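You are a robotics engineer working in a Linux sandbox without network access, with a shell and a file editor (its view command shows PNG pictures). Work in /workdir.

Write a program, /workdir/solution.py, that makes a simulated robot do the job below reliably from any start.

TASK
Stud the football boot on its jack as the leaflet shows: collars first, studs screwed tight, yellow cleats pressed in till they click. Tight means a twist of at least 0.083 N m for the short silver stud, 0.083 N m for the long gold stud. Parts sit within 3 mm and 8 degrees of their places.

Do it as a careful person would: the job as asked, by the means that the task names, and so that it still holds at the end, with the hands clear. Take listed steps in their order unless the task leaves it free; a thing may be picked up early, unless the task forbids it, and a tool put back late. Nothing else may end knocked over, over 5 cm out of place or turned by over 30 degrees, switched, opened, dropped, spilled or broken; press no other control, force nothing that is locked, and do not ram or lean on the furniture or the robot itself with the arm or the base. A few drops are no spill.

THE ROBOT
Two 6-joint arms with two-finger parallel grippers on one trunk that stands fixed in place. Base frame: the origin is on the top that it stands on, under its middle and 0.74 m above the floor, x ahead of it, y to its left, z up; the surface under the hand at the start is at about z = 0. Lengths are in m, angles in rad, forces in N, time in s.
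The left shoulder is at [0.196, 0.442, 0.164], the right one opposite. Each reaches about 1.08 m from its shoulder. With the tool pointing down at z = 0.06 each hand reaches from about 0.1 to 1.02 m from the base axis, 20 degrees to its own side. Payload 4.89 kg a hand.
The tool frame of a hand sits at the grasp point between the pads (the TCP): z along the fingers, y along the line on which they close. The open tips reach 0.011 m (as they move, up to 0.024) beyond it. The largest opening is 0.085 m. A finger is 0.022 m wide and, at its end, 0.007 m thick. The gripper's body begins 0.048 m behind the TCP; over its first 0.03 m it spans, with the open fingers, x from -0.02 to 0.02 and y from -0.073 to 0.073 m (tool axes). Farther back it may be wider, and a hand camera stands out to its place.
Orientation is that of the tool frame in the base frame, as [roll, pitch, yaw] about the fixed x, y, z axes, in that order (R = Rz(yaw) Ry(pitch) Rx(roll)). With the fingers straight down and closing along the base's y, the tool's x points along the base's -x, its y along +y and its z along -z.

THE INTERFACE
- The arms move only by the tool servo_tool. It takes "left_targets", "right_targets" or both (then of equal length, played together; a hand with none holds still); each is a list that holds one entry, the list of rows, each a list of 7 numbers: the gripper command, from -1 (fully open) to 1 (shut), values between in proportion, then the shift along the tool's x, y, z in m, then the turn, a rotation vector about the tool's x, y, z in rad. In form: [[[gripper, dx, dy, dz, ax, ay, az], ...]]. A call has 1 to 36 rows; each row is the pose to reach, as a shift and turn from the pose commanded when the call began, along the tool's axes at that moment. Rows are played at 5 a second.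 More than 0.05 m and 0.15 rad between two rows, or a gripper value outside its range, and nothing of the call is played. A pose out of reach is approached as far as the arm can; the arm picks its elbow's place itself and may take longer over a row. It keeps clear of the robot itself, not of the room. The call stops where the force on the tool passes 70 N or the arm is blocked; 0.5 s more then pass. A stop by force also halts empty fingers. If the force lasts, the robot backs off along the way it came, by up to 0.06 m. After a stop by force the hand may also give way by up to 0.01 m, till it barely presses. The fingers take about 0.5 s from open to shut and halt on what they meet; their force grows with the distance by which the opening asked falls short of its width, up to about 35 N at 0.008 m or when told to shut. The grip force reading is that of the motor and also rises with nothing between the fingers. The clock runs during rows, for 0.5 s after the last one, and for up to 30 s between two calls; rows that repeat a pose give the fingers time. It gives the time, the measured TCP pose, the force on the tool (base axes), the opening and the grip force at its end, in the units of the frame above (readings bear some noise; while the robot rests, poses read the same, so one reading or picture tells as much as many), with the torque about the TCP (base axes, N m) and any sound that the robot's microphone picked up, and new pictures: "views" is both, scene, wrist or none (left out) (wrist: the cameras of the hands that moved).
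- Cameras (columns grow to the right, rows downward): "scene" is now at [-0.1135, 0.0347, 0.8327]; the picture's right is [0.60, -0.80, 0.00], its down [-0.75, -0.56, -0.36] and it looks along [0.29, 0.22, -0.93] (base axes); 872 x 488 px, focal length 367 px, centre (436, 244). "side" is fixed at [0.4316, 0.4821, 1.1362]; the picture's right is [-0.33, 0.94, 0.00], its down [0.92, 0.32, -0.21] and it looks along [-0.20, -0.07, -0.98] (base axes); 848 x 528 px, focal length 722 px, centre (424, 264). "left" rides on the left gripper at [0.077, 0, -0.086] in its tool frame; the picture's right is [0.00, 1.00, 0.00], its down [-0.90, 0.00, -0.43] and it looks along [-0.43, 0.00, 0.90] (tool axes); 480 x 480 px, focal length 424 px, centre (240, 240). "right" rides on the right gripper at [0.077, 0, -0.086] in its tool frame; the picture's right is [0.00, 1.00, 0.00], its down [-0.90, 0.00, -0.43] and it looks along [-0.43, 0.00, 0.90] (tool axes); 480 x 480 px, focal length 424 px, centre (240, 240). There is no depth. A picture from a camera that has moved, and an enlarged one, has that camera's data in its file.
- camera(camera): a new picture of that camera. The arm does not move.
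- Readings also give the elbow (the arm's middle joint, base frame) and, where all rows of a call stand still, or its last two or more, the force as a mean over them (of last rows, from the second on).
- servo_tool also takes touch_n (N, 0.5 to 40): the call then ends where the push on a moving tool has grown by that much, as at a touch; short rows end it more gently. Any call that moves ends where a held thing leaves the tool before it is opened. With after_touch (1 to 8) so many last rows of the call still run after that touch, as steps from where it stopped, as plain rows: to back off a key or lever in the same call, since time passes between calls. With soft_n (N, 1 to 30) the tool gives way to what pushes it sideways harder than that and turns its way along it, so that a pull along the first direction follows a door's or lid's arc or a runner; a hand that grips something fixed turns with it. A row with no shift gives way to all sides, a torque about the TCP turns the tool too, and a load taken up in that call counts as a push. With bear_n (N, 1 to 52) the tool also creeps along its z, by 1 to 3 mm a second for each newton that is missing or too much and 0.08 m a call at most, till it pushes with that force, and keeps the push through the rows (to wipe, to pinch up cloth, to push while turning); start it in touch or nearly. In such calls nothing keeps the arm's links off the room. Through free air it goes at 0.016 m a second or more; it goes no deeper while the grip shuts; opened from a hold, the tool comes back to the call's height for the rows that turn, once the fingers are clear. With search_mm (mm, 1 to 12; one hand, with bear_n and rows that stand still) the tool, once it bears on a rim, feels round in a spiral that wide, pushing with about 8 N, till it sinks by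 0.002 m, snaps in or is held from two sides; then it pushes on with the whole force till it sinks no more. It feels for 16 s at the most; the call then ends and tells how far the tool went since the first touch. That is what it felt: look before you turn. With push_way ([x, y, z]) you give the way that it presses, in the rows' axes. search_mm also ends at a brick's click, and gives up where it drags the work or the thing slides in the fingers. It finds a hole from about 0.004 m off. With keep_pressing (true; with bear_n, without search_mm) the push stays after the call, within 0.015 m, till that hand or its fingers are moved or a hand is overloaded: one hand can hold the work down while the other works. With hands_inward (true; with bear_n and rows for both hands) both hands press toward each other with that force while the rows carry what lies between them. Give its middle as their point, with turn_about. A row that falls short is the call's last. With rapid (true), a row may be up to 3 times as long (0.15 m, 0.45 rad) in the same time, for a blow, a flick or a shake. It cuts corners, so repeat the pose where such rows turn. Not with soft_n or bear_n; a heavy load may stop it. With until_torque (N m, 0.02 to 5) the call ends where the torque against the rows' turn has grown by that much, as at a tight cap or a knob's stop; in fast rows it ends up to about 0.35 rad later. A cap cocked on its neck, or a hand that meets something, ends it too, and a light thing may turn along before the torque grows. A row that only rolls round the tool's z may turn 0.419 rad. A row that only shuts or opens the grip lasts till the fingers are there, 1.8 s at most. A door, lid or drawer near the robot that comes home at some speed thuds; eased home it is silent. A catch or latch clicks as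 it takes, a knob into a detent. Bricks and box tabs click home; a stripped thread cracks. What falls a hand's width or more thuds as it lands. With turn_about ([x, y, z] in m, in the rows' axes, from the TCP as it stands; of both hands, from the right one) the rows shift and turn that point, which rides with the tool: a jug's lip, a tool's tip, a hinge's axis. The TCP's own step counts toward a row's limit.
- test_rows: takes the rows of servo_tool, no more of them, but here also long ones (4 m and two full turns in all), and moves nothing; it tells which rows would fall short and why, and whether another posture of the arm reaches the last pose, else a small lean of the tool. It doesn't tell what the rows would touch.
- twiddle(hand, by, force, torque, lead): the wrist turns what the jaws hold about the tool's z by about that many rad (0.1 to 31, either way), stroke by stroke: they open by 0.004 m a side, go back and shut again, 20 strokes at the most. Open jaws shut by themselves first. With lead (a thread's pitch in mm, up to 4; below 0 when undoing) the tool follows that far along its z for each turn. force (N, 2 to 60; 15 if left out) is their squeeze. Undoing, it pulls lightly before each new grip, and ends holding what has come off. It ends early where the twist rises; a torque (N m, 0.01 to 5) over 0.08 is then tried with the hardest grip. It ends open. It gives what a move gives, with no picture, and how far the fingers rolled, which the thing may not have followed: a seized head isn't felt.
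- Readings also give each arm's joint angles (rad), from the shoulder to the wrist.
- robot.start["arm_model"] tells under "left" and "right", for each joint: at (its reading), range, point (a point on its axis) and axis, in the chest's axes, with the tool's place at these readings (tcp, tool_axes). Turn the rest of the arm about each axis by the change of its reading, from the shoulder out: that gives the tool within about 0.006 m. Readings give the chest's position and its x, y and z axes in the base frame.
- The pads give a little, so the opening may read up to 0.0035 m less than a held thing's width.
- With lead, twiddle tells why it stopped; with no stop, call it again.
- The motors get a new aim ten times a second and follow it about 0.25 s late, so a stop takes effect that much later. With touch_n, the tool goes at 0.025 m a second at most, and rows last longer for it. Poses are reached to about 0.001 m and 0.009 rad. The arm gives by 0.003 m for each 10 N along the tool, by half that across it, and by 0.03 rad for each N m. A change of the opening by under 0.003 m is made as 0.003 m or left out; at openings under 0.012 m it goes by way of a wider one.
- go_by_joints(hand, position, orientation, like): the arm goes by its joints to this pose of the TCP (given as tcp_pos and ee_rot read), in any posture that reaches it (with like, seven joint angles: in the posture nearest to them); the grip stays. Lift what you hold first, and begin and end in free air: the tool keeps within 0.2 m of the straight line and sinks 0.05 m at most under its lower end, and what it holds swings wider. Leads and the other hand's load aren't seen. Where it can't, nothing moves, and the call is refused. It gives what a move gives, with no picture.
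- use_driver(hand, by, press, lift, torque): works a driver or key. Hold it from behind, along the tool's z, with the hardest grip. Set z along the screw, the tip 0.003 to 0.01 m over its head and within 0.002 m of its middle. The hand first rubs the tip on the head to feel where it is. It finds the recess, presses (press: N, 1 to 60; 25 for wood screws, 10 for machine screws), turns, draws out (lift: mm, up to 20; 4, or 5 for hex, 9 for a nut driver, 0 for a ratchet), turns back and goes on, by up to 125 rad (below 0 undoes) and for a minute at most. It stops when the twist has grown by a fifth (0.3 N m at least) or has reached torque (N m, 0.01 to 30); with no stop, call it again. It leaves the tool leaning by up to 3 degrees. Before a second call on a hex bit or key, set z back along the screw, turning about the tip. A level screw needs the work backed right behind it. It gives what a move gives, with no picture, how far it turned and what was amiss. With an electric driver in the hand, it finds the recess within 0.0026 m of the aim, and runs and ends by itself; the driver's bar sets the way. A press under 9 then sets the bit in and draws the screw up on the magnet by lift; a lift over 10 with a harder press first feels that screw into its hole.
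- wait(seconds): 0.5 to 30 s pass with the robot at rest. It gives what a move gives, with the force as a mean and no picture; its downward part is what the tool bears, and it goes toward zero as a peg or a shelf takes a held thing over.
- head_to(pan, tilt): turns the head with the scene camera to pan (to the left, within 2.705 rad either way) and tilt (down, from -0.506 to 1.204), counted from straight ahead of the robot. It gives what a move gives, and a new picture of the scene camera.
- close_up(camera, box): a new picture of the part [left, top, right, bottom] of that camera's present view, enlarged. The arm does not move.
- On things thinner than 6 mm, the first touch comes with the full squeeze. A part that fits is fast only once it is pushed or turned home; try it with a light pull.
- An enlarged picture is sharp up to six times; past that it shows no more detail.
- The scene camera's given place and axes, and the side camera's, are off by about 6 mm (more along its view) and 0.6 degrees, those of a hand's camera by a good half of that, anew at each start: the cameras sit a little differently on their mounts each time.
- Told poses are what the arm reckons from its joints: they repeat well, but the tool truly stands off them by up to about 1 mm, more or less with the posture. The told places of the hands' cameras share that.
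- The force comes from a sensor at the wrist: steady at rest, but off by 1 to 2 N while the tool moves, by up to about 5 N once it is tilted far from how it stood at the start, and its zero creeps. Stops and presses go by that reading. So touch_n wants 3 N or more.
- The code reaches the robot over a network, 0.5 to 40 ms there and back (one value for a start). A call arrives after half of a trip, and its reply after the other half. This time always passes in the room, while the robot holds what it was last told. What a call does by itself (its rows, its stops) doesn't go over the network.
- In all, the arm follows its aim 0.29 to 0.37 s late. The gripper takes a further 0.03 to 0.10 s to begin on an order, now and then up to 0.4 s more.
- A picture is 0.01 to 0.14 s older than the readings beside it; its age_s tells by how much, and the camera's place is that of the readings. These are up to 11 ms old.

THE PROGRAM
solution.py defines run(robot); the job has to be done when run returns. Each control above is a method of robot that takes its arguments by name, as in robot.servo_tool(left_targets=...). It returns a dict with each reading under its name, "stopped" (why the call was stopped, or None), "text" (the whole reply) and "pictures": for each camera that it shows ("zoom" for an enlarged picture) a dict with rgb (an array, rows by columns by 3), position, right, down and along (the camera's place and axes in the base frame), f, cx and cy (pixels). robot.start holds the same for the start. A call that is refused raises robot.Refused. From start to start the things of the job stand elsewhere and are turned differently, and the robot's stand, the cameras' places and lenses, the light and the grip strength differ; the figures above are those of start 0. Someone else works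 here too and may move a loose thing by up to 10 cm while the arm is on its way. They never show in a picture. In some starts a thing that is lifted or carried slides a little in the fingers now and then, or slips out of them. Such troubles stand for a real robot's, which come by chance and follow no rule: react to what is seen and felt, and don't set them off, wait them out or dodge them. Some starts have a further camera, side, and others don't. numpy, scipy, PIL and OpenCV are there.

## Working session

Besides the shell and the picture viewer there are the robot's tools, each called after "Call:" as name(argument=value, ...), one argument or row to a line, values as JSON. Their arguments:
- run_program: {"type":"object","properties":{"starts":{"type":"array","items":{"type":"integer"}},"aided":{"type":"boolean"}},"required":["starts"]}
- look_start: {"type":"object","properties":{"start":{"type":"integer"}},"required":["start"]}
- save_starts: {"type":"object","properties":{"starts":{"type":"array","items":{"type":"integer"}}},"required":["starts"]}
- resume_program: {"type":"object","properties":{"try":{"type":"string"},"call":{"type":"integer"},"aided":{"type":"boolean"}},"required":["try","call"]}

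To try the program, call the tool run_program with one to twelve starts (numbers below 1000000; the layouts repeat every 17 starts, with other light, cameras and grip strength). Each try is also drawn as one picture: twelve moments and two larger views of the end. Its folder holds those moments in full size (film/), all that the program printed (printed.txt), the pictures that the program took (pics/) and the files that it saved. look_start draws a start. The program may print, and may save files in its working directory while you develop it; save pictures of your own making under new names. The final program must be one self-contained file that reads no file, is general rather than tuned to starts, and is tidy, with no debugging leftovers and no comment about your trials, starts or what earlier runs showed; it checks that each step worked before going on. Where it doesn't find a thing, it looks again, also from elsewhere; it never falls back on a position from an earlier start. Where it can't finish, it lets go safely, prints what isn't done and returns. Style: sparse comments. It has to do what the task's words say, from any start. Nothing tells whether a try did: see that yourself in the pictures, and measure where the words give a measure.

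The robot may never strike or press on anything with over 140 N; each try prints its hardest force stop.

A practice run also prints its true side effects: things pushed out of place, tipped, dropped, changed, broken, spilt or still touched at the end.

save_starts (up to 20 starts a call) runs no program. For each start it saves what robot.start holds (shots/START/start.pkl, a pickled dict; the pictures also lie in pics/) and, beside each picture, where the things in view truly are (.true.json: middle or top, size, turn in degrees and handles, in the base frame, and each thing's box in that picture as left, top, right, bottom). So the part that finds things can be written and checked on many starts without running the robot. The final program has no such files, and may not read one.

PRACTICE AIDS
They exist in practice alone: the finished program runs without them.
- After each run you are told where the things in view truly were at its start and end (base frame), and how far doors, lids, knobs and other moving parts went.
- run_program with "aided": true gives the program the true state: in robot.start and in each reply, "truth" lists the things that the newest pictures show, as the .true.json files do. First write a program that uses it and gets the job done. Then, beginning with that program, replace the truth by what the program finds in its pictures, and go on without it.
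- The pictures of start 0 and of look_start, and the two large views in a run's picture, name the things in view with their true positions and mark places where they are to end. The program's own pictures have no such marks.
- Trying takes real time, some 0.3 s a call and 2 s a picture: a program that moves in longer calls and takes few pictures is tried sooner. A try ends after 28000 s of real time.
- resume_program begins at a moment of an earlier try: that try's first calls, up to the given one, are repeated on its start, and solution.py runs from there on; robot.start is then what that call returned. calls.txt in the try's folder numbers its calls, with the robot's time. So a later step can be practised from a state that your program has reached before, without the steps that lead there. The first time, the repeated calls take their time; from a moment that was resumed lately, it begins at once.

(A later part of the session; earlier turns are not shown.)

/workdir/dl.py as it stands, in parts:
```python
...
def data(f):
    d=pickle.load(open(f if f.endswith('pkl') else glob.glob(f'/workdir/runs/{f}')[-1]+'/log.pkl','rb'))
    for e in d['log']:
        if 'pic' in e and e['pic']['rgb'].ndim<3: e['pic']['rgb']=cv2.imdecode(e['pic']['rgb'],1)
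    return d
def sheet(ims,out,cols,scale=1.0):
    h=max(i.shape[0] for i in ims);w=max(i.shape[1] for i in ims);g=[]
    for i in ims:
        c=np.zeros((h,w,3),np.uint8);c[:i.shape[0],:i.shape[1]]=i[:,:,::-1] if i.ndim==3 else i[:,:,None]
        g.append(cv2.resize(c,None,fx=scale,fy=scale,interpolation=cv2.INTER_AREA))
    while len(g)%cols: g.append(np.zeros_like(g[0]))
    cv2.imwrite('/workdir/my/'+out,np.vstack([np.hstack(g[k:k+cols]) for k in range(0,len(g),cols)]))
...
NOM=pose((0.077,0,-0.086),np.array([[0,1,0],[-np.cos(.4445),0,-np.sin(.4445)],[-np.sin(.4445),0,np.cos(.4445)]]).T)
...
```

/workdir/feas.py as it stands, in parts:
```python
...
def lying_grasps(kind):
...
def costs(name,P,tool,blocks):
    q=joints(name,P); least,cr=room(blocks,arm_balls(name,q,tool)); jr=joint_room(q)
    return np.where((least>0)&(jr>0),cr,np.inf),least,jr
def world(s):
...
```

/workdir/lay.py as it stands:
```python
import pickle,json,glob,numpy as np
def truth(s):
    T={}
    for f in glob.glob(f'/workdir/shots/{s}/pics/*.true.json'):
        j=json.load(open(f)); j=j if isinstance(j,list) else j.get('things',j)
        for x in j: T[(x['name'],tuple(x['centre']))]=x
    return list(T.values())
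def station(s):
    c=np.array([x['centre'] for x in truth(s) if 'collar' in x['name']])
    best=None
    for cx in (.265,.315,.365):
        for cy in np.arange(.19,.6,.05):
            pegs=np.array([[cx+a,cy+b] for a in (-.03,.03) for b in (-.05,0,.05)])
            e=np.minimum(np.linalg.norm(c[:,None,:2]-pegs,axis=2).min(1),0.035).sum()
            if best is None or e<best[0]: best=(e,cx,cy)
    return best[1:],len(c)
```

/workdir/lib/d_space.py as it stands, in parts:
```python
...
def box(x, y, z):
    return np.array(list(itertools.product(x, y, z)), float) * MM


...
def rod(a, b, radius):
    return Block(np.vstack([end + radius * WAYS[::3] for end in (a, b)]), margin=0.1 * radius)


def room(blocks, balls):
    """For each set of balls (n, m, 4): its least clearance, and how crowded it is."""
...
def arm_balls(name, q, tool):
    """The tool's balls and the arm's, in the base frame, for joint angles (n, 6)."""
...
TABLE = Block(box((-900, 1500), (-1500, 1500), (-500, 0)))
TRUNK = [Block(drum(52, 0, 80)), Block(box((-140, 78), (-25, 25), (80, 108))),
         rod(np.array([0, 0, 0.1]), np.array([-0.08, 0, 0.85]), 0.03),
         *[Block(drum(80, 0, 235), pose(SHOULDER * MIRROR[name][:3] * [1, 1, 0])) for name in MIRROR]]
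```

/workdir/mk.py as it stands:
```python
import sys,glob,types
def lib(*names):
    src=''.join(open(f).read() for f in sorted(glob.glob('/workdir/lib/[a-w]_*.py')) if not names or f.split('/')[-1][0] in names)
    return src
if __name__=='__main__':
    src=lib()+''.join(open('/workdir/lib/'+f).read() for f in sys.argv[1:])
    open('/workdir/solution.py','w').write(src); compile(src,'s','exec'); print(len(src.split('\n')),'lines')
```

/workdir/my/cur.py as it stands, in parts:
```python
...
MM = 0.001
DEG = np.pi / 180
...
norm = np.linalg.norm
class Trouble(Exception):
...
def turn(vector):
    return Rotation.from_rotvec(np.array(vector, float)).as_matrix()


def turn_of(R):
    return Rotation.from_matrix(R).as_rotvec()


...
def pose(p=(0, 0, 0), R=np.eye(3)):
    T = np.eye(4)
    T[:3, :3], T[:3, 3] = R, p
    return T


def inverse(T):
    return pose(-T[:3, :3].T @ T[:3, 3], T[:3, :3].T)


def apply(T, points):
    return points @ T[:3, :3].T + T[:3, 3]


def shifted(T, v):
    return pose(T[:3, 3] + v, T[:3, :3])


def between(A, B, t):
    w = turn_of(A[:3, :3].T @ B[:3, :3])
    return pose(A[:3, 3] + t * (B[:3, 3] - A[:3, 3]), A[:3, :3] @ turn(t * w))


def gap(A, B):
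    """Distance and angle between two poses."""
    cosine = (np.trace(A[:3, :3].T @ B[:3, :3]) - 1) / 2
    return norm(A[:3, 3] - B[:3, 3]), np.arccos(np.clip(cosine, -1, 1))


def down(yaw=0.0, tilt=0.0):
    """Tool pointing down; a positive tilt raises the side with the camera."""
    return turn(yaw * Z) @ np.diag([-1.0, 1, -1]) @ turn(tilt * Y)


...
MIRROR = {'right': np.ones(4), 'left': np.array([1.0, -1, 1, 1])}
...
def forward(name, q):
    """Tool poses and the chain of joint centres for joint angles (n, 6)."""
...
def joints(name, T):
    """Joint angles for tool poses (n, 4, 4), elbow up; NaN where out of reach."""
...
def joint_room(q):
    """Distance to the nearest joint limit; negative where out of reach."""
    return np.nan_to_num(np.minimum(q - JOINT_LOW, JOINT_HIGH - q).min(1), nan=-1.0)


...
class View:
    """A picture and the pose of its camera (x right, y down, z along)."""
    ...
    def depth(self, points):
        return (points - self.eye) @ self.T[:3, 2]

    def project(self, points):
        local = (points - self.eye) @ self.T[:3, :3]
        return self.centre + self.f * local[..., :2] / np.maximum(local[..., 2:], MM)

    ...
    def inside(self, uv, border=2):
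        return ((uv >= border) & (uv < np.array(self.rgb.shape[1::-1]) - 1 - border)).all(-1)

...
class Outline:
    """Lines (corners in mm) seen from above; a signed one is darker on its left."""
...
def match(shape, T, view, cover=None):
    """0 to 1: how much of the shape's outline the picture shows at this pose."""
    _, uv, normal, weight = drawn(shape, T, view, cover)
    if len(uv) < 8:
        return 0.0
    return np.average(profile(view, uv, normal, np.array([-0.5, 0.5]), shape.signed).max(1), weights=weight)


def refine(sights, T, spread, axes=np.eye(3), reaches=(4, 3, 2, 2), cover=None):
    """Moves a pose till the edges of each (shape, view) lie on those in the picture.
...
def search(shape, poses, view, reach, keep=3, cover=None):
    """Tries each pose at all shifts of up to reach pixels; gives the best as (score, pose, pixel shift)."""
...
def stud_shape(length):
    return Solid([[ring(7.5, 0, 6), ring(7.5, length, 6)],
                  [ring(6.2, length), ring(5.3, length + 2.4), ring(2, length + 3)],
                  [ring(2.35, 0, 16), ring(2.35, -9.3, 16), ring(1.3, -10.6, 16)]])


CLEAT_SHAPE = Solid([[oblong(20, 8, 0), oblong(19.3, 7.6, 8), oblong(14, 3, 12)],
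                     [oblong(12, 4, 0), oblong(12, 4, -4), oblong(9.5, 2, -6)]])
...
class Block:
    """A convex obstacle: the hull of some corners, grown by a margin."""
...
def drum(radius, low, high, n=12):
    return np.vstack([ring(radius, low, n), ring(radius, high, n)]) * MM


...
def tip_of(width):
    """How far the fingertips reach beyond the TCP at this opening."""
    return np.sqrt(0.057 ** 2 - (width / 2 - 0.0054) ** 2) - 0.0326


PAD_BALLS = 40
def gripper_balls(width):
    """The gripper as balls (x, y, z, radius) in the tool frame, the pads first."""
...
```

```bash
cd /workdir && cat > feas2.py <<'EOF'
from feas import *
SH={'s':stud_shape(8),'g':stud_shape(13),'c':CLEAT_SHAPE}
def rough(k,T,name,bl):
    pts=apply(T,SH[k].corners); out=[]
    for psi in range(0,360,15):
        y=turn(psi*DEG*Z)@T[:3,0]; x=np.cross(y,-Z); a=pts@y; w=np.ptp(a)
        c=apply(T,{'s':4,'g':6,'c':4}[k]*MM*Z); c=c+y*((a.max()+a.min())/2-c@y); c[2]=0
        op=w+7*MM; P=[];tags=[]
        for th in range(-60,61,10):
          for ph in (-10,-5,0,5,10):
            R=turn(ph*DEG*x)@np.c_[x,y,-Z]@turn(th*DEG*Y)
            corners=gripper_balls(op)[:PAD_BALLS]; corners=corners[corners[:,3]==0,:3]@R.T
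            low=R@np.array([np.clip(-th/30,-1,1)*-8*MM,0,tip_of(op)])
            if R[2,0]*low@R[:,0]>0: low=R@np.array([np.clip(-th/30,-1,1)*8*MM,0,tip_of(op)])
            p=c-low; p[2]=MM-corners[:,2].min()
            P.append(pose(p,R)); tags.append((psi,th,ph))
        co,le,_=costs(name,np.array(P),gripper_balls(op),bl)
        out+=[(round(a,2),t) for a,t in zip(co,tags) if np.isfinite(a)]
    return out
for s in range(17):
    H,B,bl,parts=world(s)
    for i,(k,c,yaw) in enumerate(parts):
        others=[Block(drum(13,0,13),pose((p[1][0],p[1][1],0))) for j,p in enumerate(parts) if j!=i]
        G,w=lying_grasps(k)
        R=turn((yaw+90)*DEG*Z)@turn(90*DEG*X); T=pose((c[0],c[1],{'c':.004}.get(k,.0065)),R)@pose(-{'s':.2,'g':2.7,'c':3}[k]*MM*Z)
        P=np.array([T@g[2] for g in G]); ok=np.zeros(len(G),bool)
        for h in MIRROR: ok|=np.isfinite(costs(h,P,gripper_balls((w+8)*MM),bl+others)[0])
        if ok.sum()<3:
            o=sorted(sum((rough(k,T,h,bl+others) for h in MIRROR),[])); o0=[x for x in o if x[1][2]==0]
            print(s,k,((c-B[:3,3])[:2]/MM).round().tolist(),yaw,len(o),len(o0),[(float(a),b) for a,b in o[:1]+o0[:1]])
EOF
time python3 feas2.py
```

```text
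0 c [63.0, -112.0] -178.0 247 50 [(1.05, (105, 40, -5)), (1.05, (105, 40, 0))]
1 c [93.0, -53.0] -109.0 30 4 [(1.56, (60, 20, -10)), (2.8, (60, 10, 0))]
2 c [60.0, -82.0] 32.0 136 32 [(1.05, (240, 50, 0)), (1.05, (240, 50, 0))]
3 g [-8.0, -391.0] 13.0 489 104 [(1.03, (75, 10, 0)), (1.03, (75, 10, 0))]
3 g [-82.0, -54.0] -86.0 675 118 [(0.97, (105, -40, 0)), (0.97, (105, -40, 0))]
3 c [81.0, -55.0] -164.0 88 13 [(1.24, (105, 40, -10)), (1.6, (120, 20, 0))]
4 s [146.0, -237.0] -169.0 339 51 [(1.0, (255, -30, 0)), (1.0, (255, -30, 0))]
4 c [66.0, -93.0] 162.0 62 12 [(1.16, (105, 50, -5)), (1.28, (90, 50, 0))]
5 s [155.0, -248.0] -178.0 341 49 [(1.0, (75, 40, 0)), (1.0, (75, 40, 0))]
5 s [88.0, -123.0] -139.0 122 18 [(1.37, (15, 50, 10)), (1.44, (30, 40, 0))]
5 g [54.0, -75.0] -12.0 69 17 [(1.39, (285, 50, 0)), (1.39, (285, 50, 0))]
5 c [42.0, -124.0] 17.0 304 59 [(1.24, (225, 50, -5)), (1.28, (270, 40, 0))]
5 c [100.0, -11.0] 95.0 0 0 []
6 g [233.0, -259.0] -27.0 203 31 [(0.96, (75, -40, 0)), (0.96, (75, -40, 0))]
6 c [95.0, -176.0] 79.0 287 55 [(1.31, (105, 20, 0)), (1.31, (105, 20, 0))]
7 s [68.0, -434.0] -72.0 735 126 [(0.97, (90, 10, 0)), (0.97, (90, 10, 0))]
10 s [227.0, -255.0] -31.0 119 21 [(1.02, (75, -40, 0)), (1.02, (75, -40, 0))]
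10 c [173.0, -210.0] 150.0 0 0 []
11 s [96.0, -45.0] -65.0 0 0 []
11 s [-111.0, 33.0] -19.0 660 127 [(0.97, (60, -30, 0)), (0.97, (60, -30, 0))]
11 c [190.0, -221.0] 57.0 0 0 []
11 c [100.0, -229.0] -49.0 329 61 [(1.25, (60, -30, -10)), (1.37, (60, -10, 0))]
12 s [89.0, 22.0] -113.0 19 7 [(1.66, (165, 20, 5)), (2.73, (345, 0, 0))]
12 g [214.0, -253.0] -85.0 117 20 [(1.03, (165, -30, 0)), (1.03, (165, -30, 0))]
12 g [72.0, -65.0] -173.0 56 11 [(1.21, (120, 30, -10)), (1.75, (135, 20, 0))]
12 c [69.0, -123.0] 29.0 268 59 [(0.99, (225, 40, 0)), (0.99, (225, 40, 0))]
13 c [111.0, -101.0] 36.0 61 9 [(1.73, (210, 50, -10)), (2.4, (210, 50, 0))]
13 c [76.0, -45.0] -88.0 72 14 [(1.59, (60, 20, -10)), (2.27, (45, 20, 0))]
14 s [263.0, -268.0] 180.0 82 15 [(0.97, (45, 40, 0)), (0.97, (45, 40, 0))]
14 g [46.0, -118.0] 159.0 284 58 [(1.02, (120, 40, 5)), (1.03, (135, 40, 0))]
14 c [66.0, -20.0] -165.0 4 0 [(2.59, (180, 20, -10))]
14 c [102.0, -147.0] -179.0 597 135 [(1.04, (60, 40, 0)), (1.04, (60, 40, 0))]
15 s [207.0, -156.0] 16.0 351 54 [(0.98, (75, -20, 0)), (0.98, (75, -20, 0))]
16 c [85.0, -60.0] -166.0 10 0 [(1.68, (75, 50, -10))]
real	0m35.974s
user	1m10.225s
sys	0m0.502s
```

```bash
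cd /workdir && cat >> lib/d_space.py <<'EOF'


def arm_room(name, poses, tool, blocks):
    """Least clearance (negative where out of reach) and crowding of an arm at these tool poses."""
    q = joints(name, poses)
    balls = arm_balls(name, q, tool)
    least, crowding = room(blocks, balls)
    bulk, links = balls[:, np.flatnonzero(tool[:, 3] > 10 * MM), None], balls[:, None, len(tool):len(tool) + 9]
    own = (norm(bulk[..., :3] - links[..., :3], axis=-1) - bulk[..., 3] - links[..., 3]).min((1, 2)) + 5 * MM
    free = joint_room(q)
    return (np.where(free > 0, np.minimum(least, own), -1.0),
            crowding + np.exp(-free.clip(0) / 0.05) + np.exp(-own.clip(0) / 0.01))


def line(A, B, step=0.04, angle=0.13):
    d, a = gap(A, B)
    n = max(1, int(np.ceil(max(d / step, a / angle))))
    return [between(A, B, (i + 1) / n) for i in range(n)]


def swing(name, A, B):
    """Poses from A to B with the joints moving evenly."""
    q = joints(name, [A, B])
    if np.isnan(q).any():
        return line(A, B)
    fine = forward(name, np.linspace(*q, 21))[0]
    d, a = np.max([gap(*pair) for pair in zip(fine, fine[1:])], 0)
    return [*forward(name, np.linspace(*q, int(20 * max(d / 0.044, a / 0.135)) + 2))[0][1:-1], B]


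def back(T, distance):
    return T @ pose((0, 0, -distance))


def route(name, start, goal, tool, blocks):
    """A free way as three legs: out from the start, across, and in to the goal. None if there is none."""
    def slack(poses, ends):
        need = np.min([c + 0.15 * np.array([gap(T, end)[0] for T in poses]) for end, c in ends], 0)
        return (arm_room(name, poses, tool, blocks)[0] - need.clip(None, 0.02)).min()

    def exits(T, end):
        found = [(0.0, [T])]
        for distance, height in itertools.product((0, 0.04, 0.09), (0, 0.1, 0.2, 0.3, 0.42)):
            B = back(T, distance)
            if height > B[2, 3] + 0.03 or distance > height:
                up = shifted(B, max(height - B[2, 3], 0) * Z)
                poses = [T, *line(T, B, 0.02), *line(B, up)]
                found.append((slack(poses, [end]), poses))
        return [way for way in found if way[0] > -0.012]

    ends = list(zip((start, goal), arm_room(name, [start, goal], tool, blocks)[0].clip(-0.005)))
    pairs = [(len(a) + len(b) + gap(a[-1], b[-1])[0] / 0.04, min(s, t), a, b)
             for s, a in exits(start, ends[0]) for t, b in exits(goal, ends[1])]
    best = (-0.012, None)
    for _, free, a, b in sorted(pairs, key=lambda pair: pair[0]):
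        if free > best[0]:
            across = swing(name, a[-1], b[-1])
            halves = [between(P, Q, 0.5) for P, Q in zip([a[-1], *across], across)]
            free = min(free, slack(across + halves, ends))
            if free > best[0]:
                best = (free, (a[1:], across, b[-2::-1]))
            if free > -MM:
                break
    return best[1]
EOF
cat > lib/f_hand.py <<'EOF'


# ------------------------------------------------------------------- hands

OPEN = 0.085
MOUNT = pose((0.077, 0, -0.086), turn(-0.4445 * Y) @ turn(90 * DEG * Z))
PARK = {'left': pose((0.25, 0.74, 0.45), down(0.5)), 'right': pose((0.25, -0.74, 0.45), down(-0.5))}


def pad_strips(inner, root):
    """The grey strips on the finger pads, as the hand's camera sees them."""
    strip = np.array([(11, inner + 5.08, root + 28), (11, inner + 5.08, root), (11, inner, root), (11, inner, root + 34)])
    return Outline([strip, strip[::-1] * [1, -1, 1]], step=0.3, closed=False)


class Hand:
    def __init__(self, robot, name):
        self.robot, self.name, self.reading = robot, name, robot.start
        self.aim, self.opening, self.mount = self.at(), OPEN, MOUNT

    def read(self, key):
        return np.array(self.reading[f'{self.name}_{key}'], float)

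    def at(self):
        return pose(self.read('tcp_pos'), Rotation.from_euler('xyz', self.read('ee_rot')).as_matrix())

    def play(self, poses, openings=None, **options):
        """Plays poses as rows; tells why the robot stopped, if it did."""
        steps = list(zip(poses, openings or [self.opening] * len(poses)))
        while steps:
            count = next((i for i, (T, _) in enumerate(steps[:36]) if gap(self.aim, T)[1] > 2.9), 36)
            rows = [[1 - 2 * opening / OPEN, *D[:3, 3], *turn_of(D[:3, :3])]
                    for T, opening in steps[:count] for D in [inverse(self.aim) @ T]]
            self.reading = self.robot.servo_tool(**{f'{self.name}_targets': [np.array(rows).tolist()]}, **options)
            (self.aim, self.opening), steps = steps[:count][-1], steps[count:]
            distance, angle = gap(self.aim, self.at())
            if self.reading['stopped'] or distance > 0.02 or angle > 0.1:
                self.aim = self.at()
                return self.reading['stopped'] or 'the arm fell short'
        return None

    def move(self, poses):
        stopped = self.play([*poses, poses[-1]])
        distance, angle = gap(self.aim, self.at())
        if distance > 1.5 * MM or angle > 0.015:
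            self.aim = self.at()
        if stopped or distance > 5 * MM or angle > 0.05:
            raise Trouble(stopped or 'the arm fell short')

    def go(self, T, step=0.04):
        self.move(line(self.aim, T, step))

    def grip(self, opening):
        self.play([self.aim] * 2, [opening] * 2)

    def look(self, box=None):
        """A picture of the hand's camera, or an enlarged part of it."""
        if box is None:
            reply = self.robot.camera(camera=self.name)
        else:
            reply = self.robot.close_up(camera=self.name, box=[float(b) for b in box])
        picture = next(iter(reply['pictures'].values()))
        return View(np.ascontiguousarray(picture['rgb']), self.at() @ self.mount, picture['f'],
                    (picture['cx'] - 0.5, picture['cy'] - 0.5))

    def zoom(self, points, border):
        """An enlarged picture that shows these points with a border round them."""
        view = View(None, self.at() @ self.mount, 423.83, (240, 240))
        uv = view.project(np.atleast_2d(points))
        half = np.clip(np.ptp(uv, axis=0).max() / 2 + border * view.f / view.depth(np.atleast_2d(points)).min(), 40, 240)
        middle = np.clip((uv.min(0) + uv.max(0)) / 2, half, 480 - half)
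        return self.look(np.rint([*(middle - half), *(middle + half)]))

    def calibrate(self):
        """Finds how the camera sits on the hand from where it sees the finger pads."""
        def local(view):
            return View(view.rgb, self.mount, view.f, view.centre)

        wide, shut, spread = pad_strips(44.3, -26.3), pad_strips(0.77, -13.3), [5 * MM] * 3 + [0.01] * 3
        self.grip(OPEN)
        view = local(self.look())
        sights = [(wide, local(self.look(box))) for box in ((0, 280, 160, 440), (320, 280, 480, 440))]
        self.grip(0)
        closed = (shut, local(self.look((160, 270, 320, 430))))
        self.grip(OPEN)
        _, T, shift = search(wide, [pose(view.T[:3, 2] * k * MM) for k in range(-14, 15, 2)], view, 45)[0]
        T = shifted(T, view.T[:3, :2] @ shift * view.depth(apply(T, wide.points.mean(0))) / view.f)
        T = refine([(wide, view)], T, spread, reaches=(6, 4, 3, 2))
        T = refine(sights, T, spread, reaches=(6, 4, 3, 2, 2))
        T = max((T @ pose(z * MM * Z) for z in np.arange(-12, 12, 0.3)),
                key=lambda P: sum(match(shape, P, seen) for shape, seen in (*sights, closed)))
        T = refine([closed], T, [0, 0, 2 * MM, 0, 0, 0], reaches=(4, 3, 2))
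        quality = min(match(shape, T, seen) for shape, seen in (*sights, closed))
        if quality > 0.3:
            self.mount = inverse(T) @ self.mount
        return quality

    def blocks(self):
        chain = forward(self.name, joints(self.name, [self.at()]))[1][0]
        return [rod(chain[i], chain[i + 1], r) for i, r in ((0, 0.07), (1, 0.075), (2, 0.06))] + [
            rod(chain[3], self.at()[:3, 3], 0.14)]
EOF
cat > lib/x_dev.py <<'EOF'

import pickle, time, os
np.set_printoptions(precision=4, suppress=True, linewidth=200)
LOG = []; TAG = ['']
_look = Hand.look
def look(self, box=None):
    v = _look(self, box)
    LOG.append(dict(tag=TAG[0], hand=self.name, png=cv2.imencode('.png', v.rgb)[1], T=v.T, f=v.f, centre=v.centre, tool=self.at(), mount=self.mount,
                    opening=self.opening, box=box, t=self.reading['time']))
    return v
Hand.look = look
def dump(**k): pickle.dump(dict(log=LOG, **k), open('log.pkl', 'wb'))
def station(truth):
    c=np.array([x['centre'] for x in truth if 'collar' in x['name']])
    best=None
    for cx in (.265,.315,.365):
        for cy in np.arange(.19,.6,.05):
            pegs=np.array([[cx+a,cy+b] for a in (-.03,.03) for b in (-.05,0,.05)])
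            e=np.minimum(np.linalg.norm(c[:,None,:2]-pegs,axis=2).min(1),0.035).sum()
            if best is None or e<best[0]: best=(e,cx,cy)
    return best[1:]
EOF
cat > lib/x_s2.py <<'EOF'

def run(robot):
    hands = {n: Hand(robot, n) for n in MIRROR}
    unknown = [TABLE, *TRUNK, Block(box((100, 900), (-900, 900), (0, 270))), Block(box((630, 900), (-900, 900), (0, 1500)))]
    def travel(h, T):
        other = [o for o in hands.values() if o is not h][0]
        legs = route(h.name, h.aim, T, gripper_balls(h.opening), unknown + other.blocks())
        if legs is None: print('no route', h.name, T[:3, 3]); return False
        try: h.move([*legs[0], *legs[1], *legs[2]])
        except Trouble as e: print('trouble', e, h.name, T[:3, 3]); return False
        return True
    for h in hands.values(): travel(h, PARK[h.name])
    truths = []
    for h, ys in ((hands['right'], (-0.36, -0.1)), (hands['left'], (0.42, 0.16))):
        for k, (x, y, tilt) in enumerate(((0.2, ys[0], 22), (0.2, ys[1], 22), (0.38, ys[1], 12), (0.38, ys[0], 12))):
            R = down(0, tilt*DEG); T = pose(np.array([x, y, 0.58]) - R @ MOUNT[:3, 3], R)
            if not travel(h, T): continue
            if k == 0: TAG[0] = 'finger'; print('calibrated %.2f' % h.calibrate(), (h.mount[:3, 3] - MOUNT[:3, 3])/MM)
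            TAG[0] = 'survey'; h.look()
            h.go(shifted(T, 0.06*X if x < .3 else -0.06*X)); h.look()
            h.go(shifted(T, -np.sign(y)*0.06*Y)); h.look()
            if k == 2:
                r = robot.camera(camera=h.name); c = r['pictures'][h.name]; truths += r['truth']
                print('const', (inverse(h.at()) @ pose(c['position'], np.c_[c['right'], c['down'], c['along']]) - MOUNT)[:3].ravel())
        travel(h, PARK[h.name])
    if os.getcwd().endswith('start0'):
        h = hands['right']; T = pose((0.4, -0.3, 0.35), down(0.3)); travel(h, T)
        for v in (X, Z):
            out = []
            for i in range(14):
                h.play([shifted(T, v*i*0.2*MM)]*2); out.append((h.at()[:3, 3] - T[:3, 3]) @ v/MM)
            print(np.round(out, 2))
        out = []
        for i in range(14):
            h.play([T @ pose(R=turn(i*.1*DEG*Y))]*2); D = inverse(T) @ h.at(); out.append([*D[:3, 3]/MM, *turn_of(D[:3, :3])/DEG])
        print(np.round(out, 2).T)
        print(h.reading['text'])
    r = robot.camera(camera='scene'); truths += r['truth']
    dump(truth=robot.start['truth'] + truths, station=station(robot.start['truth']))
    print(hands['left'].reading['time'], time.process_time())
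EOF
python3 mk.py x_dev.py x_s2.py && python3 -c "
from dl import *
print(abs(MOUNT-NOM).max())
import time;t=time.time()
l=route('right',pose((.56,0,.34),down()),PARK['right'],gripper_balls(.085),[TABLE,*TRUNK]);print([len(a) for a in l],time.time()-t)"
```

```text
723 lines
2.2204460492503128e-16
[0, 28, 0] 0.021973133087158203
```

Call:
run_program(
  starts=[0,10,11],
  aided=true,
)

```text
start 0: the program ran to its end; ended at 108 s after 111 calls; force stops 0; side effects: none; picture: runs/014_start0/film.png
truly, at the start (base frame, m): red stud collar middle [0.286, 0.404, 0.016], turned -81.0 degrees; red stud collar middle [0.306, 0.453, 0.012], turned -93.0 degrees; red stud collar middle [0.285, 0.49, 0.02], turned -90.0 degrees; red stud collar middle [0.345, 0.39, 0.02], turned -90.0 degrees; red stud collar middle [0.345, 0.44, 0.02], turned -90.0 degrees; red stud collar middle [0.345, 0.49, 0.02], turned -90.0 degrees; short silver stud middle [0.235, 0.091, 0.006], turned 105.0 degrees; short silver stud middle [0.136, -0.002, 0.006], turned -148.0 degrees; short silver stud middle [0.468, -0.047, 0.006], turned 132.0 degrees; short silver stud middle [0.461, 0.07, 0.006], turned -128.0 degrees; long gold stud middle [0.184, -0.067, 0.006], turned 13.0 degrees; long gold stud middle [0.269, 0.183, 0.006], turned -58.0 degrees; yellow cleat middle [0.304, 0.138, 0.004], turned -119.0 degrees; yellow cleat middle [0.418, 0.098, 0.004], turned -178.0 degrees; leaflet middle [0.589, 0.199, 0.133], turned -90.0 degrees
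truly, at the end (base frame, m): red stud collar middle [0.286, 0.404, 0.016], turned -81.0 degrees; red stud collar middle [0.306, 0.453, 0.012], turned -93.0 degrees; red stud collar middle [0.285, 0.49, 0.02], turned -90.0 degrees; red stud collar middle [0.345, 0.39, 0.02], turned -90.0 degrees; red stud collar middle [0.345, 0.44, 0.02], turned -90.0 degrees; red stud collar middle [0.345, 0.49, 0.02], turned -90.0 degrees; short silver stud middle [0.235, 0.091, 0.006], turned 105.0 degrees; short silver stud middle [0.136, -0.002, 0.006], turned -148.0 degrees; short silver stud middle [0.468, -0.047, 0.006], turned 132.0 degrees; short silver stud middle [0.461, 0.07, 0.006], turned -128.0 degrees; long gold stud middle [0.184, -0.067, 0.006], turned 13.0 degrees; long gold stud middle [0.269, 0.183, 0.006], turned -58.0 degrees; yellow cleat middle [0.304, 0.138, 0.004], turned -119.0 degrees; yellow cleat middle [0.418, 0.098, 0.004], turned -178.0 degrees; rubber drum middle [0.415, -0.38, 0.03], turned -90.0 degrees; small brush wheel middle [0.345, -0.255, 0.017], turned -90.0 degrees
no route right [ 0.25 -0.74  0.45]
calibrated 0.85 [ 2.0273  1.53   -7.8271]
const [ 0.0021 -0.0005  0.0008  0.0005  0.      0.0013  0.002  -0.0007 -0.0012  0.0008  0.0005  0.0001]
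calibrated 0.86 [-3.4861  0.1842 -2.3576]
const [ 0.0018 -0.0003  0.0007 -0.0007  0.      0.001   0.0019  0.0001 -0.0012  0.0007  0.0003 -0.0008]
[0.  0.  0.  0.  1.3 1.2 1.2 1.2 1.2 1.2 2.8 2.8 2.7 2.7]
[0.3 0.3 0.3 1.  1.  1.  1.  1.  2.2 2.2 2.2 2.2 2.2 3. ]
[[-0.62 -0.52 -0.62 -0.62 -0.18 -0.21 -0.18 -0.18 -0.18 -0.31 -0.31 -0.31 -0.31 -0.31]
 [-0.71 -0.68 -0.71 -0.71  0.26  0.35  0.26  0.26  0.26  0.32  0.32  0.32  0.32  0.32]
 [ 0.    0.    0.    0.    0.1   0.2   0.1   0.1   0.1   0.2   0.2   0.2   0.2   0.2 ]
 [-0.21 -0.21 -0.21 -0.21 -0.03 -0.03 -0.03 -0.03 -0.03  0.2   0.2   0.2   0.2   0.2 ]
 [ 0.11  0.11  0.11  0.11  0.57  0.57  0.57  0.57  0.57  1.09  1.09  1.09  1.09  1.09]
 [ 0.2   0.2   0.2   0.2   0.2   0.2   0.2   0.2   0.2   0.19  0.19  0.19  0.19  0.19]]
time: 107.6
left_tcp_pos: [0.2498, 0.7404, 0.4499]
left_ee_rot: [-3.138, 0.002, -2.646]
left_ft_force: [0.5, -0.1, 0.2]
left_ft_torque: [0.01, 0.07, -0.03]
left_gripper_width: 0.085
left_gripper_force: 0.0
left_joint angles: [-1.407, -0.298, 0.0, 1.553, 1.253, 1.567, -0.911]
left_elbow: [0.046, 0.295, 0.5701]
right_tcp_pos: [0.4002, -0.2996, 0.3498]
right_ee_rot: [-3.138, -0.019, -2.845]
right_ft_force: [0.4, -0.3, -0.3]
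right_ft_torque: [0.04, 0.06, -0.01]
right_gripper_width: 0.085
right_gripper_force: 0.1
right_joint angles: [-0.033, -0.363, 0.0, 1.85, 1.471, 1.58, -0.33]
right_elbow: [-0.09, -0.4078, 0.5609]
right joints allow a turn about the tool's z of: [3.316, -2.618]
chest position: [0.0, 0.0002, 0.1642]
chest axes: [[1.0, 0.0, 0.0], [0.0, 1.0, 0.0], [0.0, 0.0, 1.0]]
head pan, tilt: [0.641, 1.201]
61.3 2.409725307

start 10: the program ran to its end; ended at 66 s after 69 calls; force stops 0; side effects: none; picture: runs/014_start10/film.png
truly, at the start (base frame, m): red stud collar middle [0.335, 0.49, 0.02], turned -90.0 degrees; red stud collar middle [0.349, 0.541, 0.016], turned -88.0 degrees; red stud collar middle [0.352, 0.585, 0.012], turned -91.0 degrees; red stud collar middle [0.397, 0.503, 0.016], turned -85.0 degrees; red stud collar middle [0.395, 0.538, 0.02], turned -88.0 degrees; red stud collar middle [0.393, 0.576, 0.016], turned -94.0 degrees; short silver stud middle [0.273, 0.409, 0.006], turned 66.0 degrees; short silver stud middle [0.632, 0.055, 0.006], turned -31.0 degrees; short silver stud middle [0.469, -0.064, 0.006], turned -113.0 degrees; short silver stud middle [0.282, 0.258, 0.006], turned -120.0 degrees; long gold stud middle [0.386, -0.072, 0.006], turned -139.0 degrees; long gold stud middle [0.597, 0.003, 0.006], turned -36.0 degrees; yellow cleat middle [0.578, 0.1, 0.004], turned 150.0 degrees; yellow cleat middle [0.455, 0.035, 0.019], turned -90.0 degrees; small brush wheel middle [0.395, -0.155, 0.017], turned -90.0 degrees; steel flange middle [0.275, -0.18, 0.004], turned -90.0 degrees
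truly, at the end (base frame, m): red stud collar middle [0.335, 0.49, 0.02], turned -90.0 degrees; red stud collar middle [0.349, 0.541, 0.016], turned -88.0 degrees; red stud collar middle [0.352, 0.585, 0.012], turned -91.0 degrees; red stud collar middle [0.397, 0.503, 0.016], turned -85.0 degrees; red stud collar middle [0.395, 0.538, 0.02], turned -88.0 degrees; red stud collar middle [0.393, 0.576, 0.016], turned -94.0 degrees; short silver stud middle [0.273, 0.409, 0.006], turned 66.0 degrees; short silver stud middle [0.632, 0.055, 0.006], turned -31.0 degrees; short silver stud middle [0.469, -0.064, 0.006], turned -113.0 degrees; short silver stud middle [0.282, 0.258, 0.006], turned -120.0 degrees; long gold stud middle [0.386, -0.072, 0.006], turned -139.0 degrees; long gold stud middle [0.597, 0.003, 0.006], turned -36.0 degrees; yellow cleat middle [0.578, 0.1, 0.004], turned 150.0 degrees; yellow cleat middle [0.455, 0.035, 0.019], turned -90.0 degrees
calibrated 0.82 [ 0.867   1.6674 -0.515 ]
const [ 0.0009  0.0007 -0.0015  0.0003  0.      0.0009  0.0001 -0.0015  0.0004 -0.0015 -0.0007  0.0005]
calibrated 0.88 [ 4.9103 -1.6751 -0.9746]
const [ 0.0004  0.0007 -0.0017 -0.0005  0.      0.0006 -0.0006  0.0003  0.0009 -0.0017 -0.0007 -0.0006]
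65.8 2.189350641

start 11: the program ran to its end; ended at 62 s after 68 calls; force stops 0; side effects: none; picture: runs/014_start11/film.png
truly, at the start (base frame, m): red stud collar middle [0.339, 0.505, 0.015], turned -89.0 degrees; red stud collar middle [0.335, 0.54, 0.02], turned -90.0 degrees; red stud collar middle [0.335, 0.59, 0.02], turned -90.0 degrees; red stud collar middle [0.383, 0.504, 0.012], turned -81.0 degrees; red stud collar middle [0.395, 0.54, 0.02], turned -90.0 degrees; red stud collar middle [0.38, 0.579, 0.012], turned -95.0 degrees; short silver stud middle [0.288, -0.075, 0.006], turned -146.0 degrees; short silver stud middle [0.501, 0.265, 0.006], turned -65.0 degrees; short silver stud middle [0.161, 0.181, 0.006], turned -4.0 degrees; short silver stud middle [0.294, 0.343, 0.006], turned -19.0 degrees; long gold stud middle [0.583, 0.019, 0.006], turned 147.0 degrees; long gold stud middle [0.207, 0.065, 0.006], turned 88.0 degrees; yellow cleat middle [0.595, 0.089, 0.004], turned 57.0 degrees; yellow cleat middle [0.505, 0.081, 0.004], turned -49.0 degrees; small brush wheel middle [0.395, -0.155, 0.017], turned -90.0 degrees; rubber drum middle [0.465, -0.28, 0.03], turned -90.0 degrees
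truly, at the end (base frame, m): red stud collar middle [0.339, 0.505, 0.015], turned -89.0 degrees; red stud collar middle [0.335, 0.54, 0.02], turned -90.0 degrees; red stud collar middle [0.335, 0.59, 0.02], turned -90.0 degrees; red stud collar middle [0.383, 0.504, 0.012], turned -81.0 degrees; red stud collar middle [0.395, 0.54, 0.02], turned -90.0 degrees; red stud collar middle [0.38, 0.579, 0.012], turned -95.0 degrees; short silver stud middle [0.288, -0.075, 0.006], turned -146.0 degrees; short silver stud middle [0.501, 0.265, 0.006], turned -65.0 degrees; short silver stud middle [0.161, 0.181, 0.006], turned -4.0 degrees; short silver stud middle [0.294, 0.343, 0.006], turned -19.0 degrees; long gold stud middle [0.583, 0.019, 0.006], turned 147.0 degrees; long gold stud middle [0.207, 0.065, 0.006], turned 88.0 degrees; yellow cleat middle [0.595, 0.089, 0.004], turned 57.0 degrees; yellow cleat middle [0.505, 0.081, 0.004], turned -49.0 degrees
no route right [ 0.25 -0.74  0.45]
calibrated 0.78 [-1.0403  2.4185  2.3379]
const [ 0.0025  0.0004 -0.0009 -0.0011 -0.      0.0026  0.0002 -0.0007  0.0009 -0.0009 -0.0004 -0.0003]
calibrated 0.81 [2.6279 0.4166 1.8846]
const [ 0.0022  0.0002 -0.0004 -0.0003  0.      0.002   0.0007  0.0006  0.0003 -0.0004 -0.0002 -0.0005]
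61.9 2.279147402
```

```bash
cd /workdir && python3 - <<'EOF'
from dl import *
d=data('011_start2')
for h in ('right','left'):
    for e in [e for e in d['log'] if e['hand']==h and e['box'] is None][::2]:
        c=e['pic']; D=inverse(e['tool'])@pose(c['position'],np.c_[c['right'],c['down'],c['along']])@inverse(MOUNT)
        print(h[0],e['tag'],e['tool'][:3,3].round(2),(D[:3,3]/MM).round(2),(turn_of(D[:3,:3])/DEG).round(2))
print(c['position'],c['right'],e['tool'][:3,3])
EOF
```

```text
r stereo [ 0.34 -0.4   0.54] [-1.06  1.31  1.94] [-0.06 -0.1  -0.05]
r stereo [ 0.34 -0.4   0.6 ] [-1.12  1.56  1.7 ] [-0.11 -0.06 -0.04]
r stereo [ 0.34 -0.08  0.54] [-1.25  1.51  1.68] [-0.08 -0.08 -0.04]
r scan [ 0.26 -0.36  0.36] [-1.02  1.4   2.02] [ 0.01 -0.05 -0.09]
r scan [ 0.51 -0.1   0.37] [-1.03  1.48  2.02] [-0.05 -0.04 -0.06]
r holder [0.31 0.01 0.16] [-1.27  1.46  1.62] [-0.1 -0.1  0. ]
r holder [0.34 0.01 0.11] [-2.47  0.8   1.72] [-0.   -0.11  0.04]
r holder [0.36 0.01 0.11] [-1.22  1.53  1.79] [-0.08 -0.02 -0.04]
r boot [0.38 0.26 0.33] [-0.96  1.27  1.71] [ 0.01 -0.06 -0.07]
l stereo [0.34 0.16 0.54] [-0.18 -0.2  -0.79] [ 0.01 -0.01 -0.06]
l stereo [0.34 0.16 0.6 ] [-0.02 -0.28 -0.55] [-0.07 -0.09 -0.03]
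l stereo [0.34 0.42 0.54] [ 0.05 -0.09 -0.68] [-0.04 -0.11 -0.07]
l scan [0.26 0.16 0.36] [ 0.11 -0.31 -0.44] [-0.01 -0.09  0.01]
l scan [0.51 0.42 0.37] [-0.   -0.5  -0.52] [-0.09 -0.07 -0.04]
l holder [0.31 0.01 0.16] [-0.16 -0.26 -0.73] [-0.12 -0.11  0.05]
l holder [0.34 0.01 0.11] [ 0.12  0.04 -0.6 ] [ 0.   -0.03 -0.09]
l holder [0.36 0.01 0.11] [-0.14 -0.02 -0.6 ] [-0.08 -0.05  0.02]
l boot [0.38 0.26 0.33] [ 0.05 -0.54 -0.71] [-0.01 -0.07 -0.02]
[0.3197 0.2592 0.4298] [0.004  1.     0.0038] [0.3771 0.2599 0.329 ]
```

```bash
cd /workdir && cat >> dl.py <<'EOF'
def load(f):
    d=pickle.load(open(sorted(glob.glob(f'/workdir/runs/{f}'))[-1]+'/log.pkl','rb'))
    for e in d['log']: e['v']=View(cv2.imdecode(e['png'],1),e['T'],e['f'],e['centre'])
    return d
EOF
python3 - <<'EOF'
from dl import *
d=load('014_start11'); V=[e['v'] for e in d['log'] if e['tag']=='survey']
sheet([v.rgb for v in V[::3]],'a.png',4,.85)
EOF
```

```text
(no output)
```

View /workdir/my/a.png

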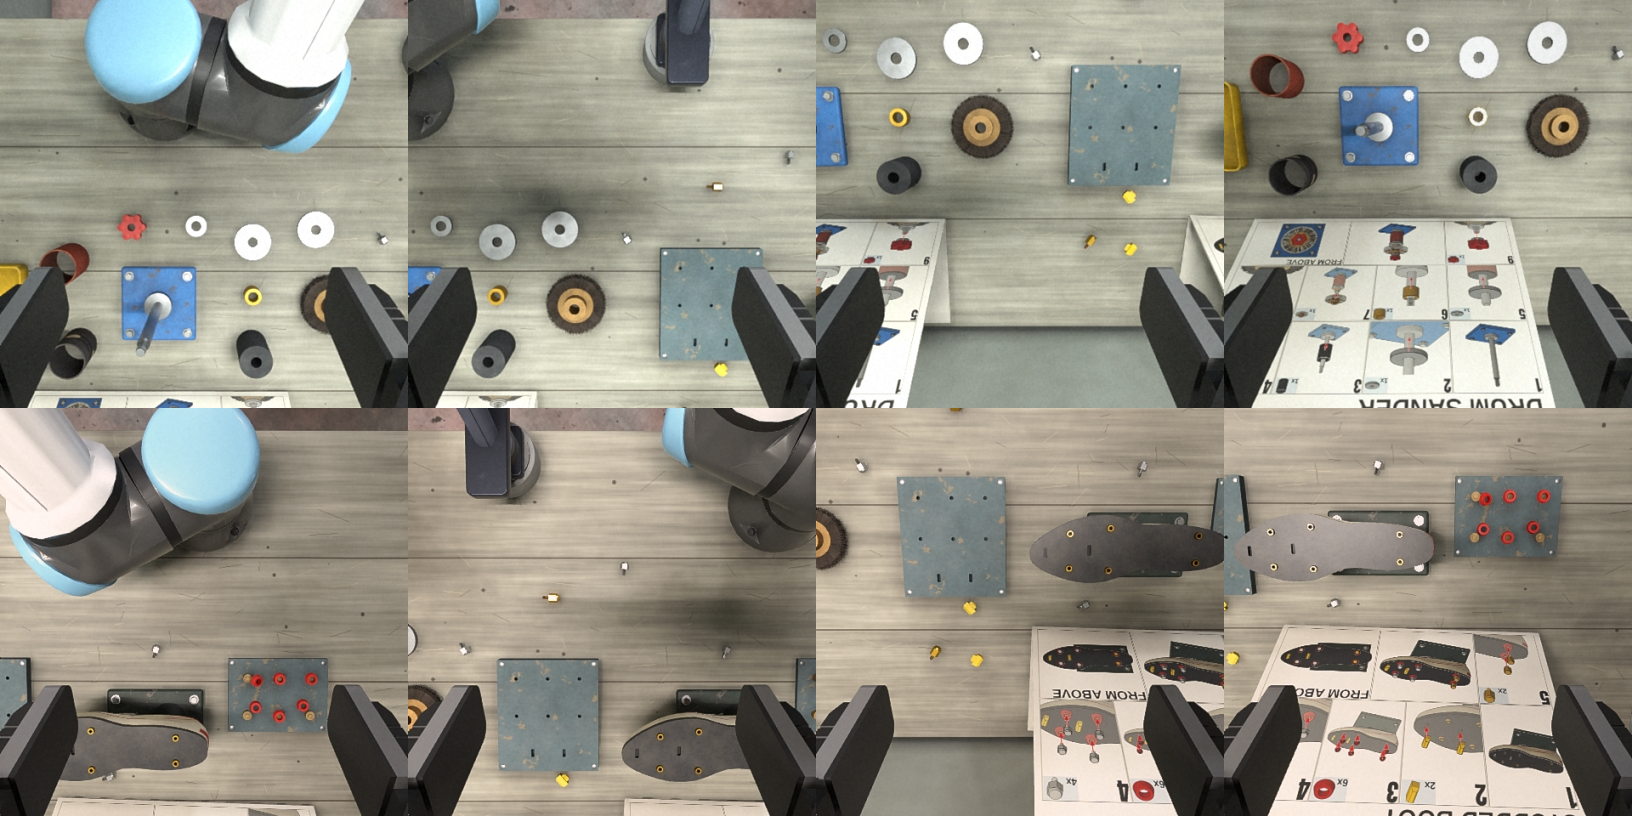

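```bash
cd /workdir && sed -i 's/tool, blocks)\[0\].clip(-0.005)))/tool, blocks)[0].clip(-0.1)))/' lib/d_space.py && cat > lib/x_s2.py <<'EOF'

def run(robot):
    hands = {n: Hand(robot, n) for n in MIRROR}
    unknown = [TABLE, *TRUNK, Block(box((100, 900), (-900, 900), (0, 270))), Block(box((630, 900), (-900, 900), (0, 1500)))]
    def travel(h, T):
        other = [o for o in hands.values() if o is not h][0]
        legs = route(h.name, h.aim, T, gripper_balls(h.opening), unknown + other.blocks())
        if legs is None: print('no route', h.name, T[:3, 3]); return False
        try: h.move([*legs[0], *legs[1], *legs[2]])
        except Trouble as e: print('trouble', e, h.name, T[:3, 3]); return False
        return True
    for h in hands.values(): travel(h, PARK[h.name])
    truths = []; done = set()
    for h, ys in ((hands['right'], (-0.36, -0.1)), (hands['left'], (0.42, 0.16))):
        for k, (x, y, tilt) in enumerate(((0.2, ys[0], 22), (0.2, ys[1], 22), (0.39, ys[1], 7), (0.39, ys[0], 7))):
            R = down(0, tilt*DEG); T = pose(np.array([x, y, 0.58]) - R @ MOUNT[:3, 3], R)
            if not travel(h, T): continue
            if k == 0: TAG[0] = 'finger'; print('calibrated %.2f' % h.calibrate(), end=' ')
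            TAG[0] = 'survey'; h.look()
            h.go(shifted(T, 0.06*X if x < .3 else -0.06*X)); h.look()
            h.go(shifted(T, -np.sign(y)*0.06*Y)); v = h.look()
            for t in robot.camera(camera=h.name)['truth']:
                truths.append(t); key = tuple(t['centre']); uv = v.project(np.array(key))
                if ('stud' in t['name'] or 'cleat' in t['name']) and key not in done and 'box' in t and v.inside(uv, 30) and (uv[1] < 290 or abs(uv[0]-240) < 120):
                    done.add(key); TAG[0] = t; h.zoom(np.array(key), 0.03)
        travel(h, PARK[h.name])
    dump(truth=robot.start['truth'] + truths, station=station(robot.start['truth']))
    print(len(done))
EOF
python3 mk.py x_dev.py x_s2.py
```

```text
711 lines
```

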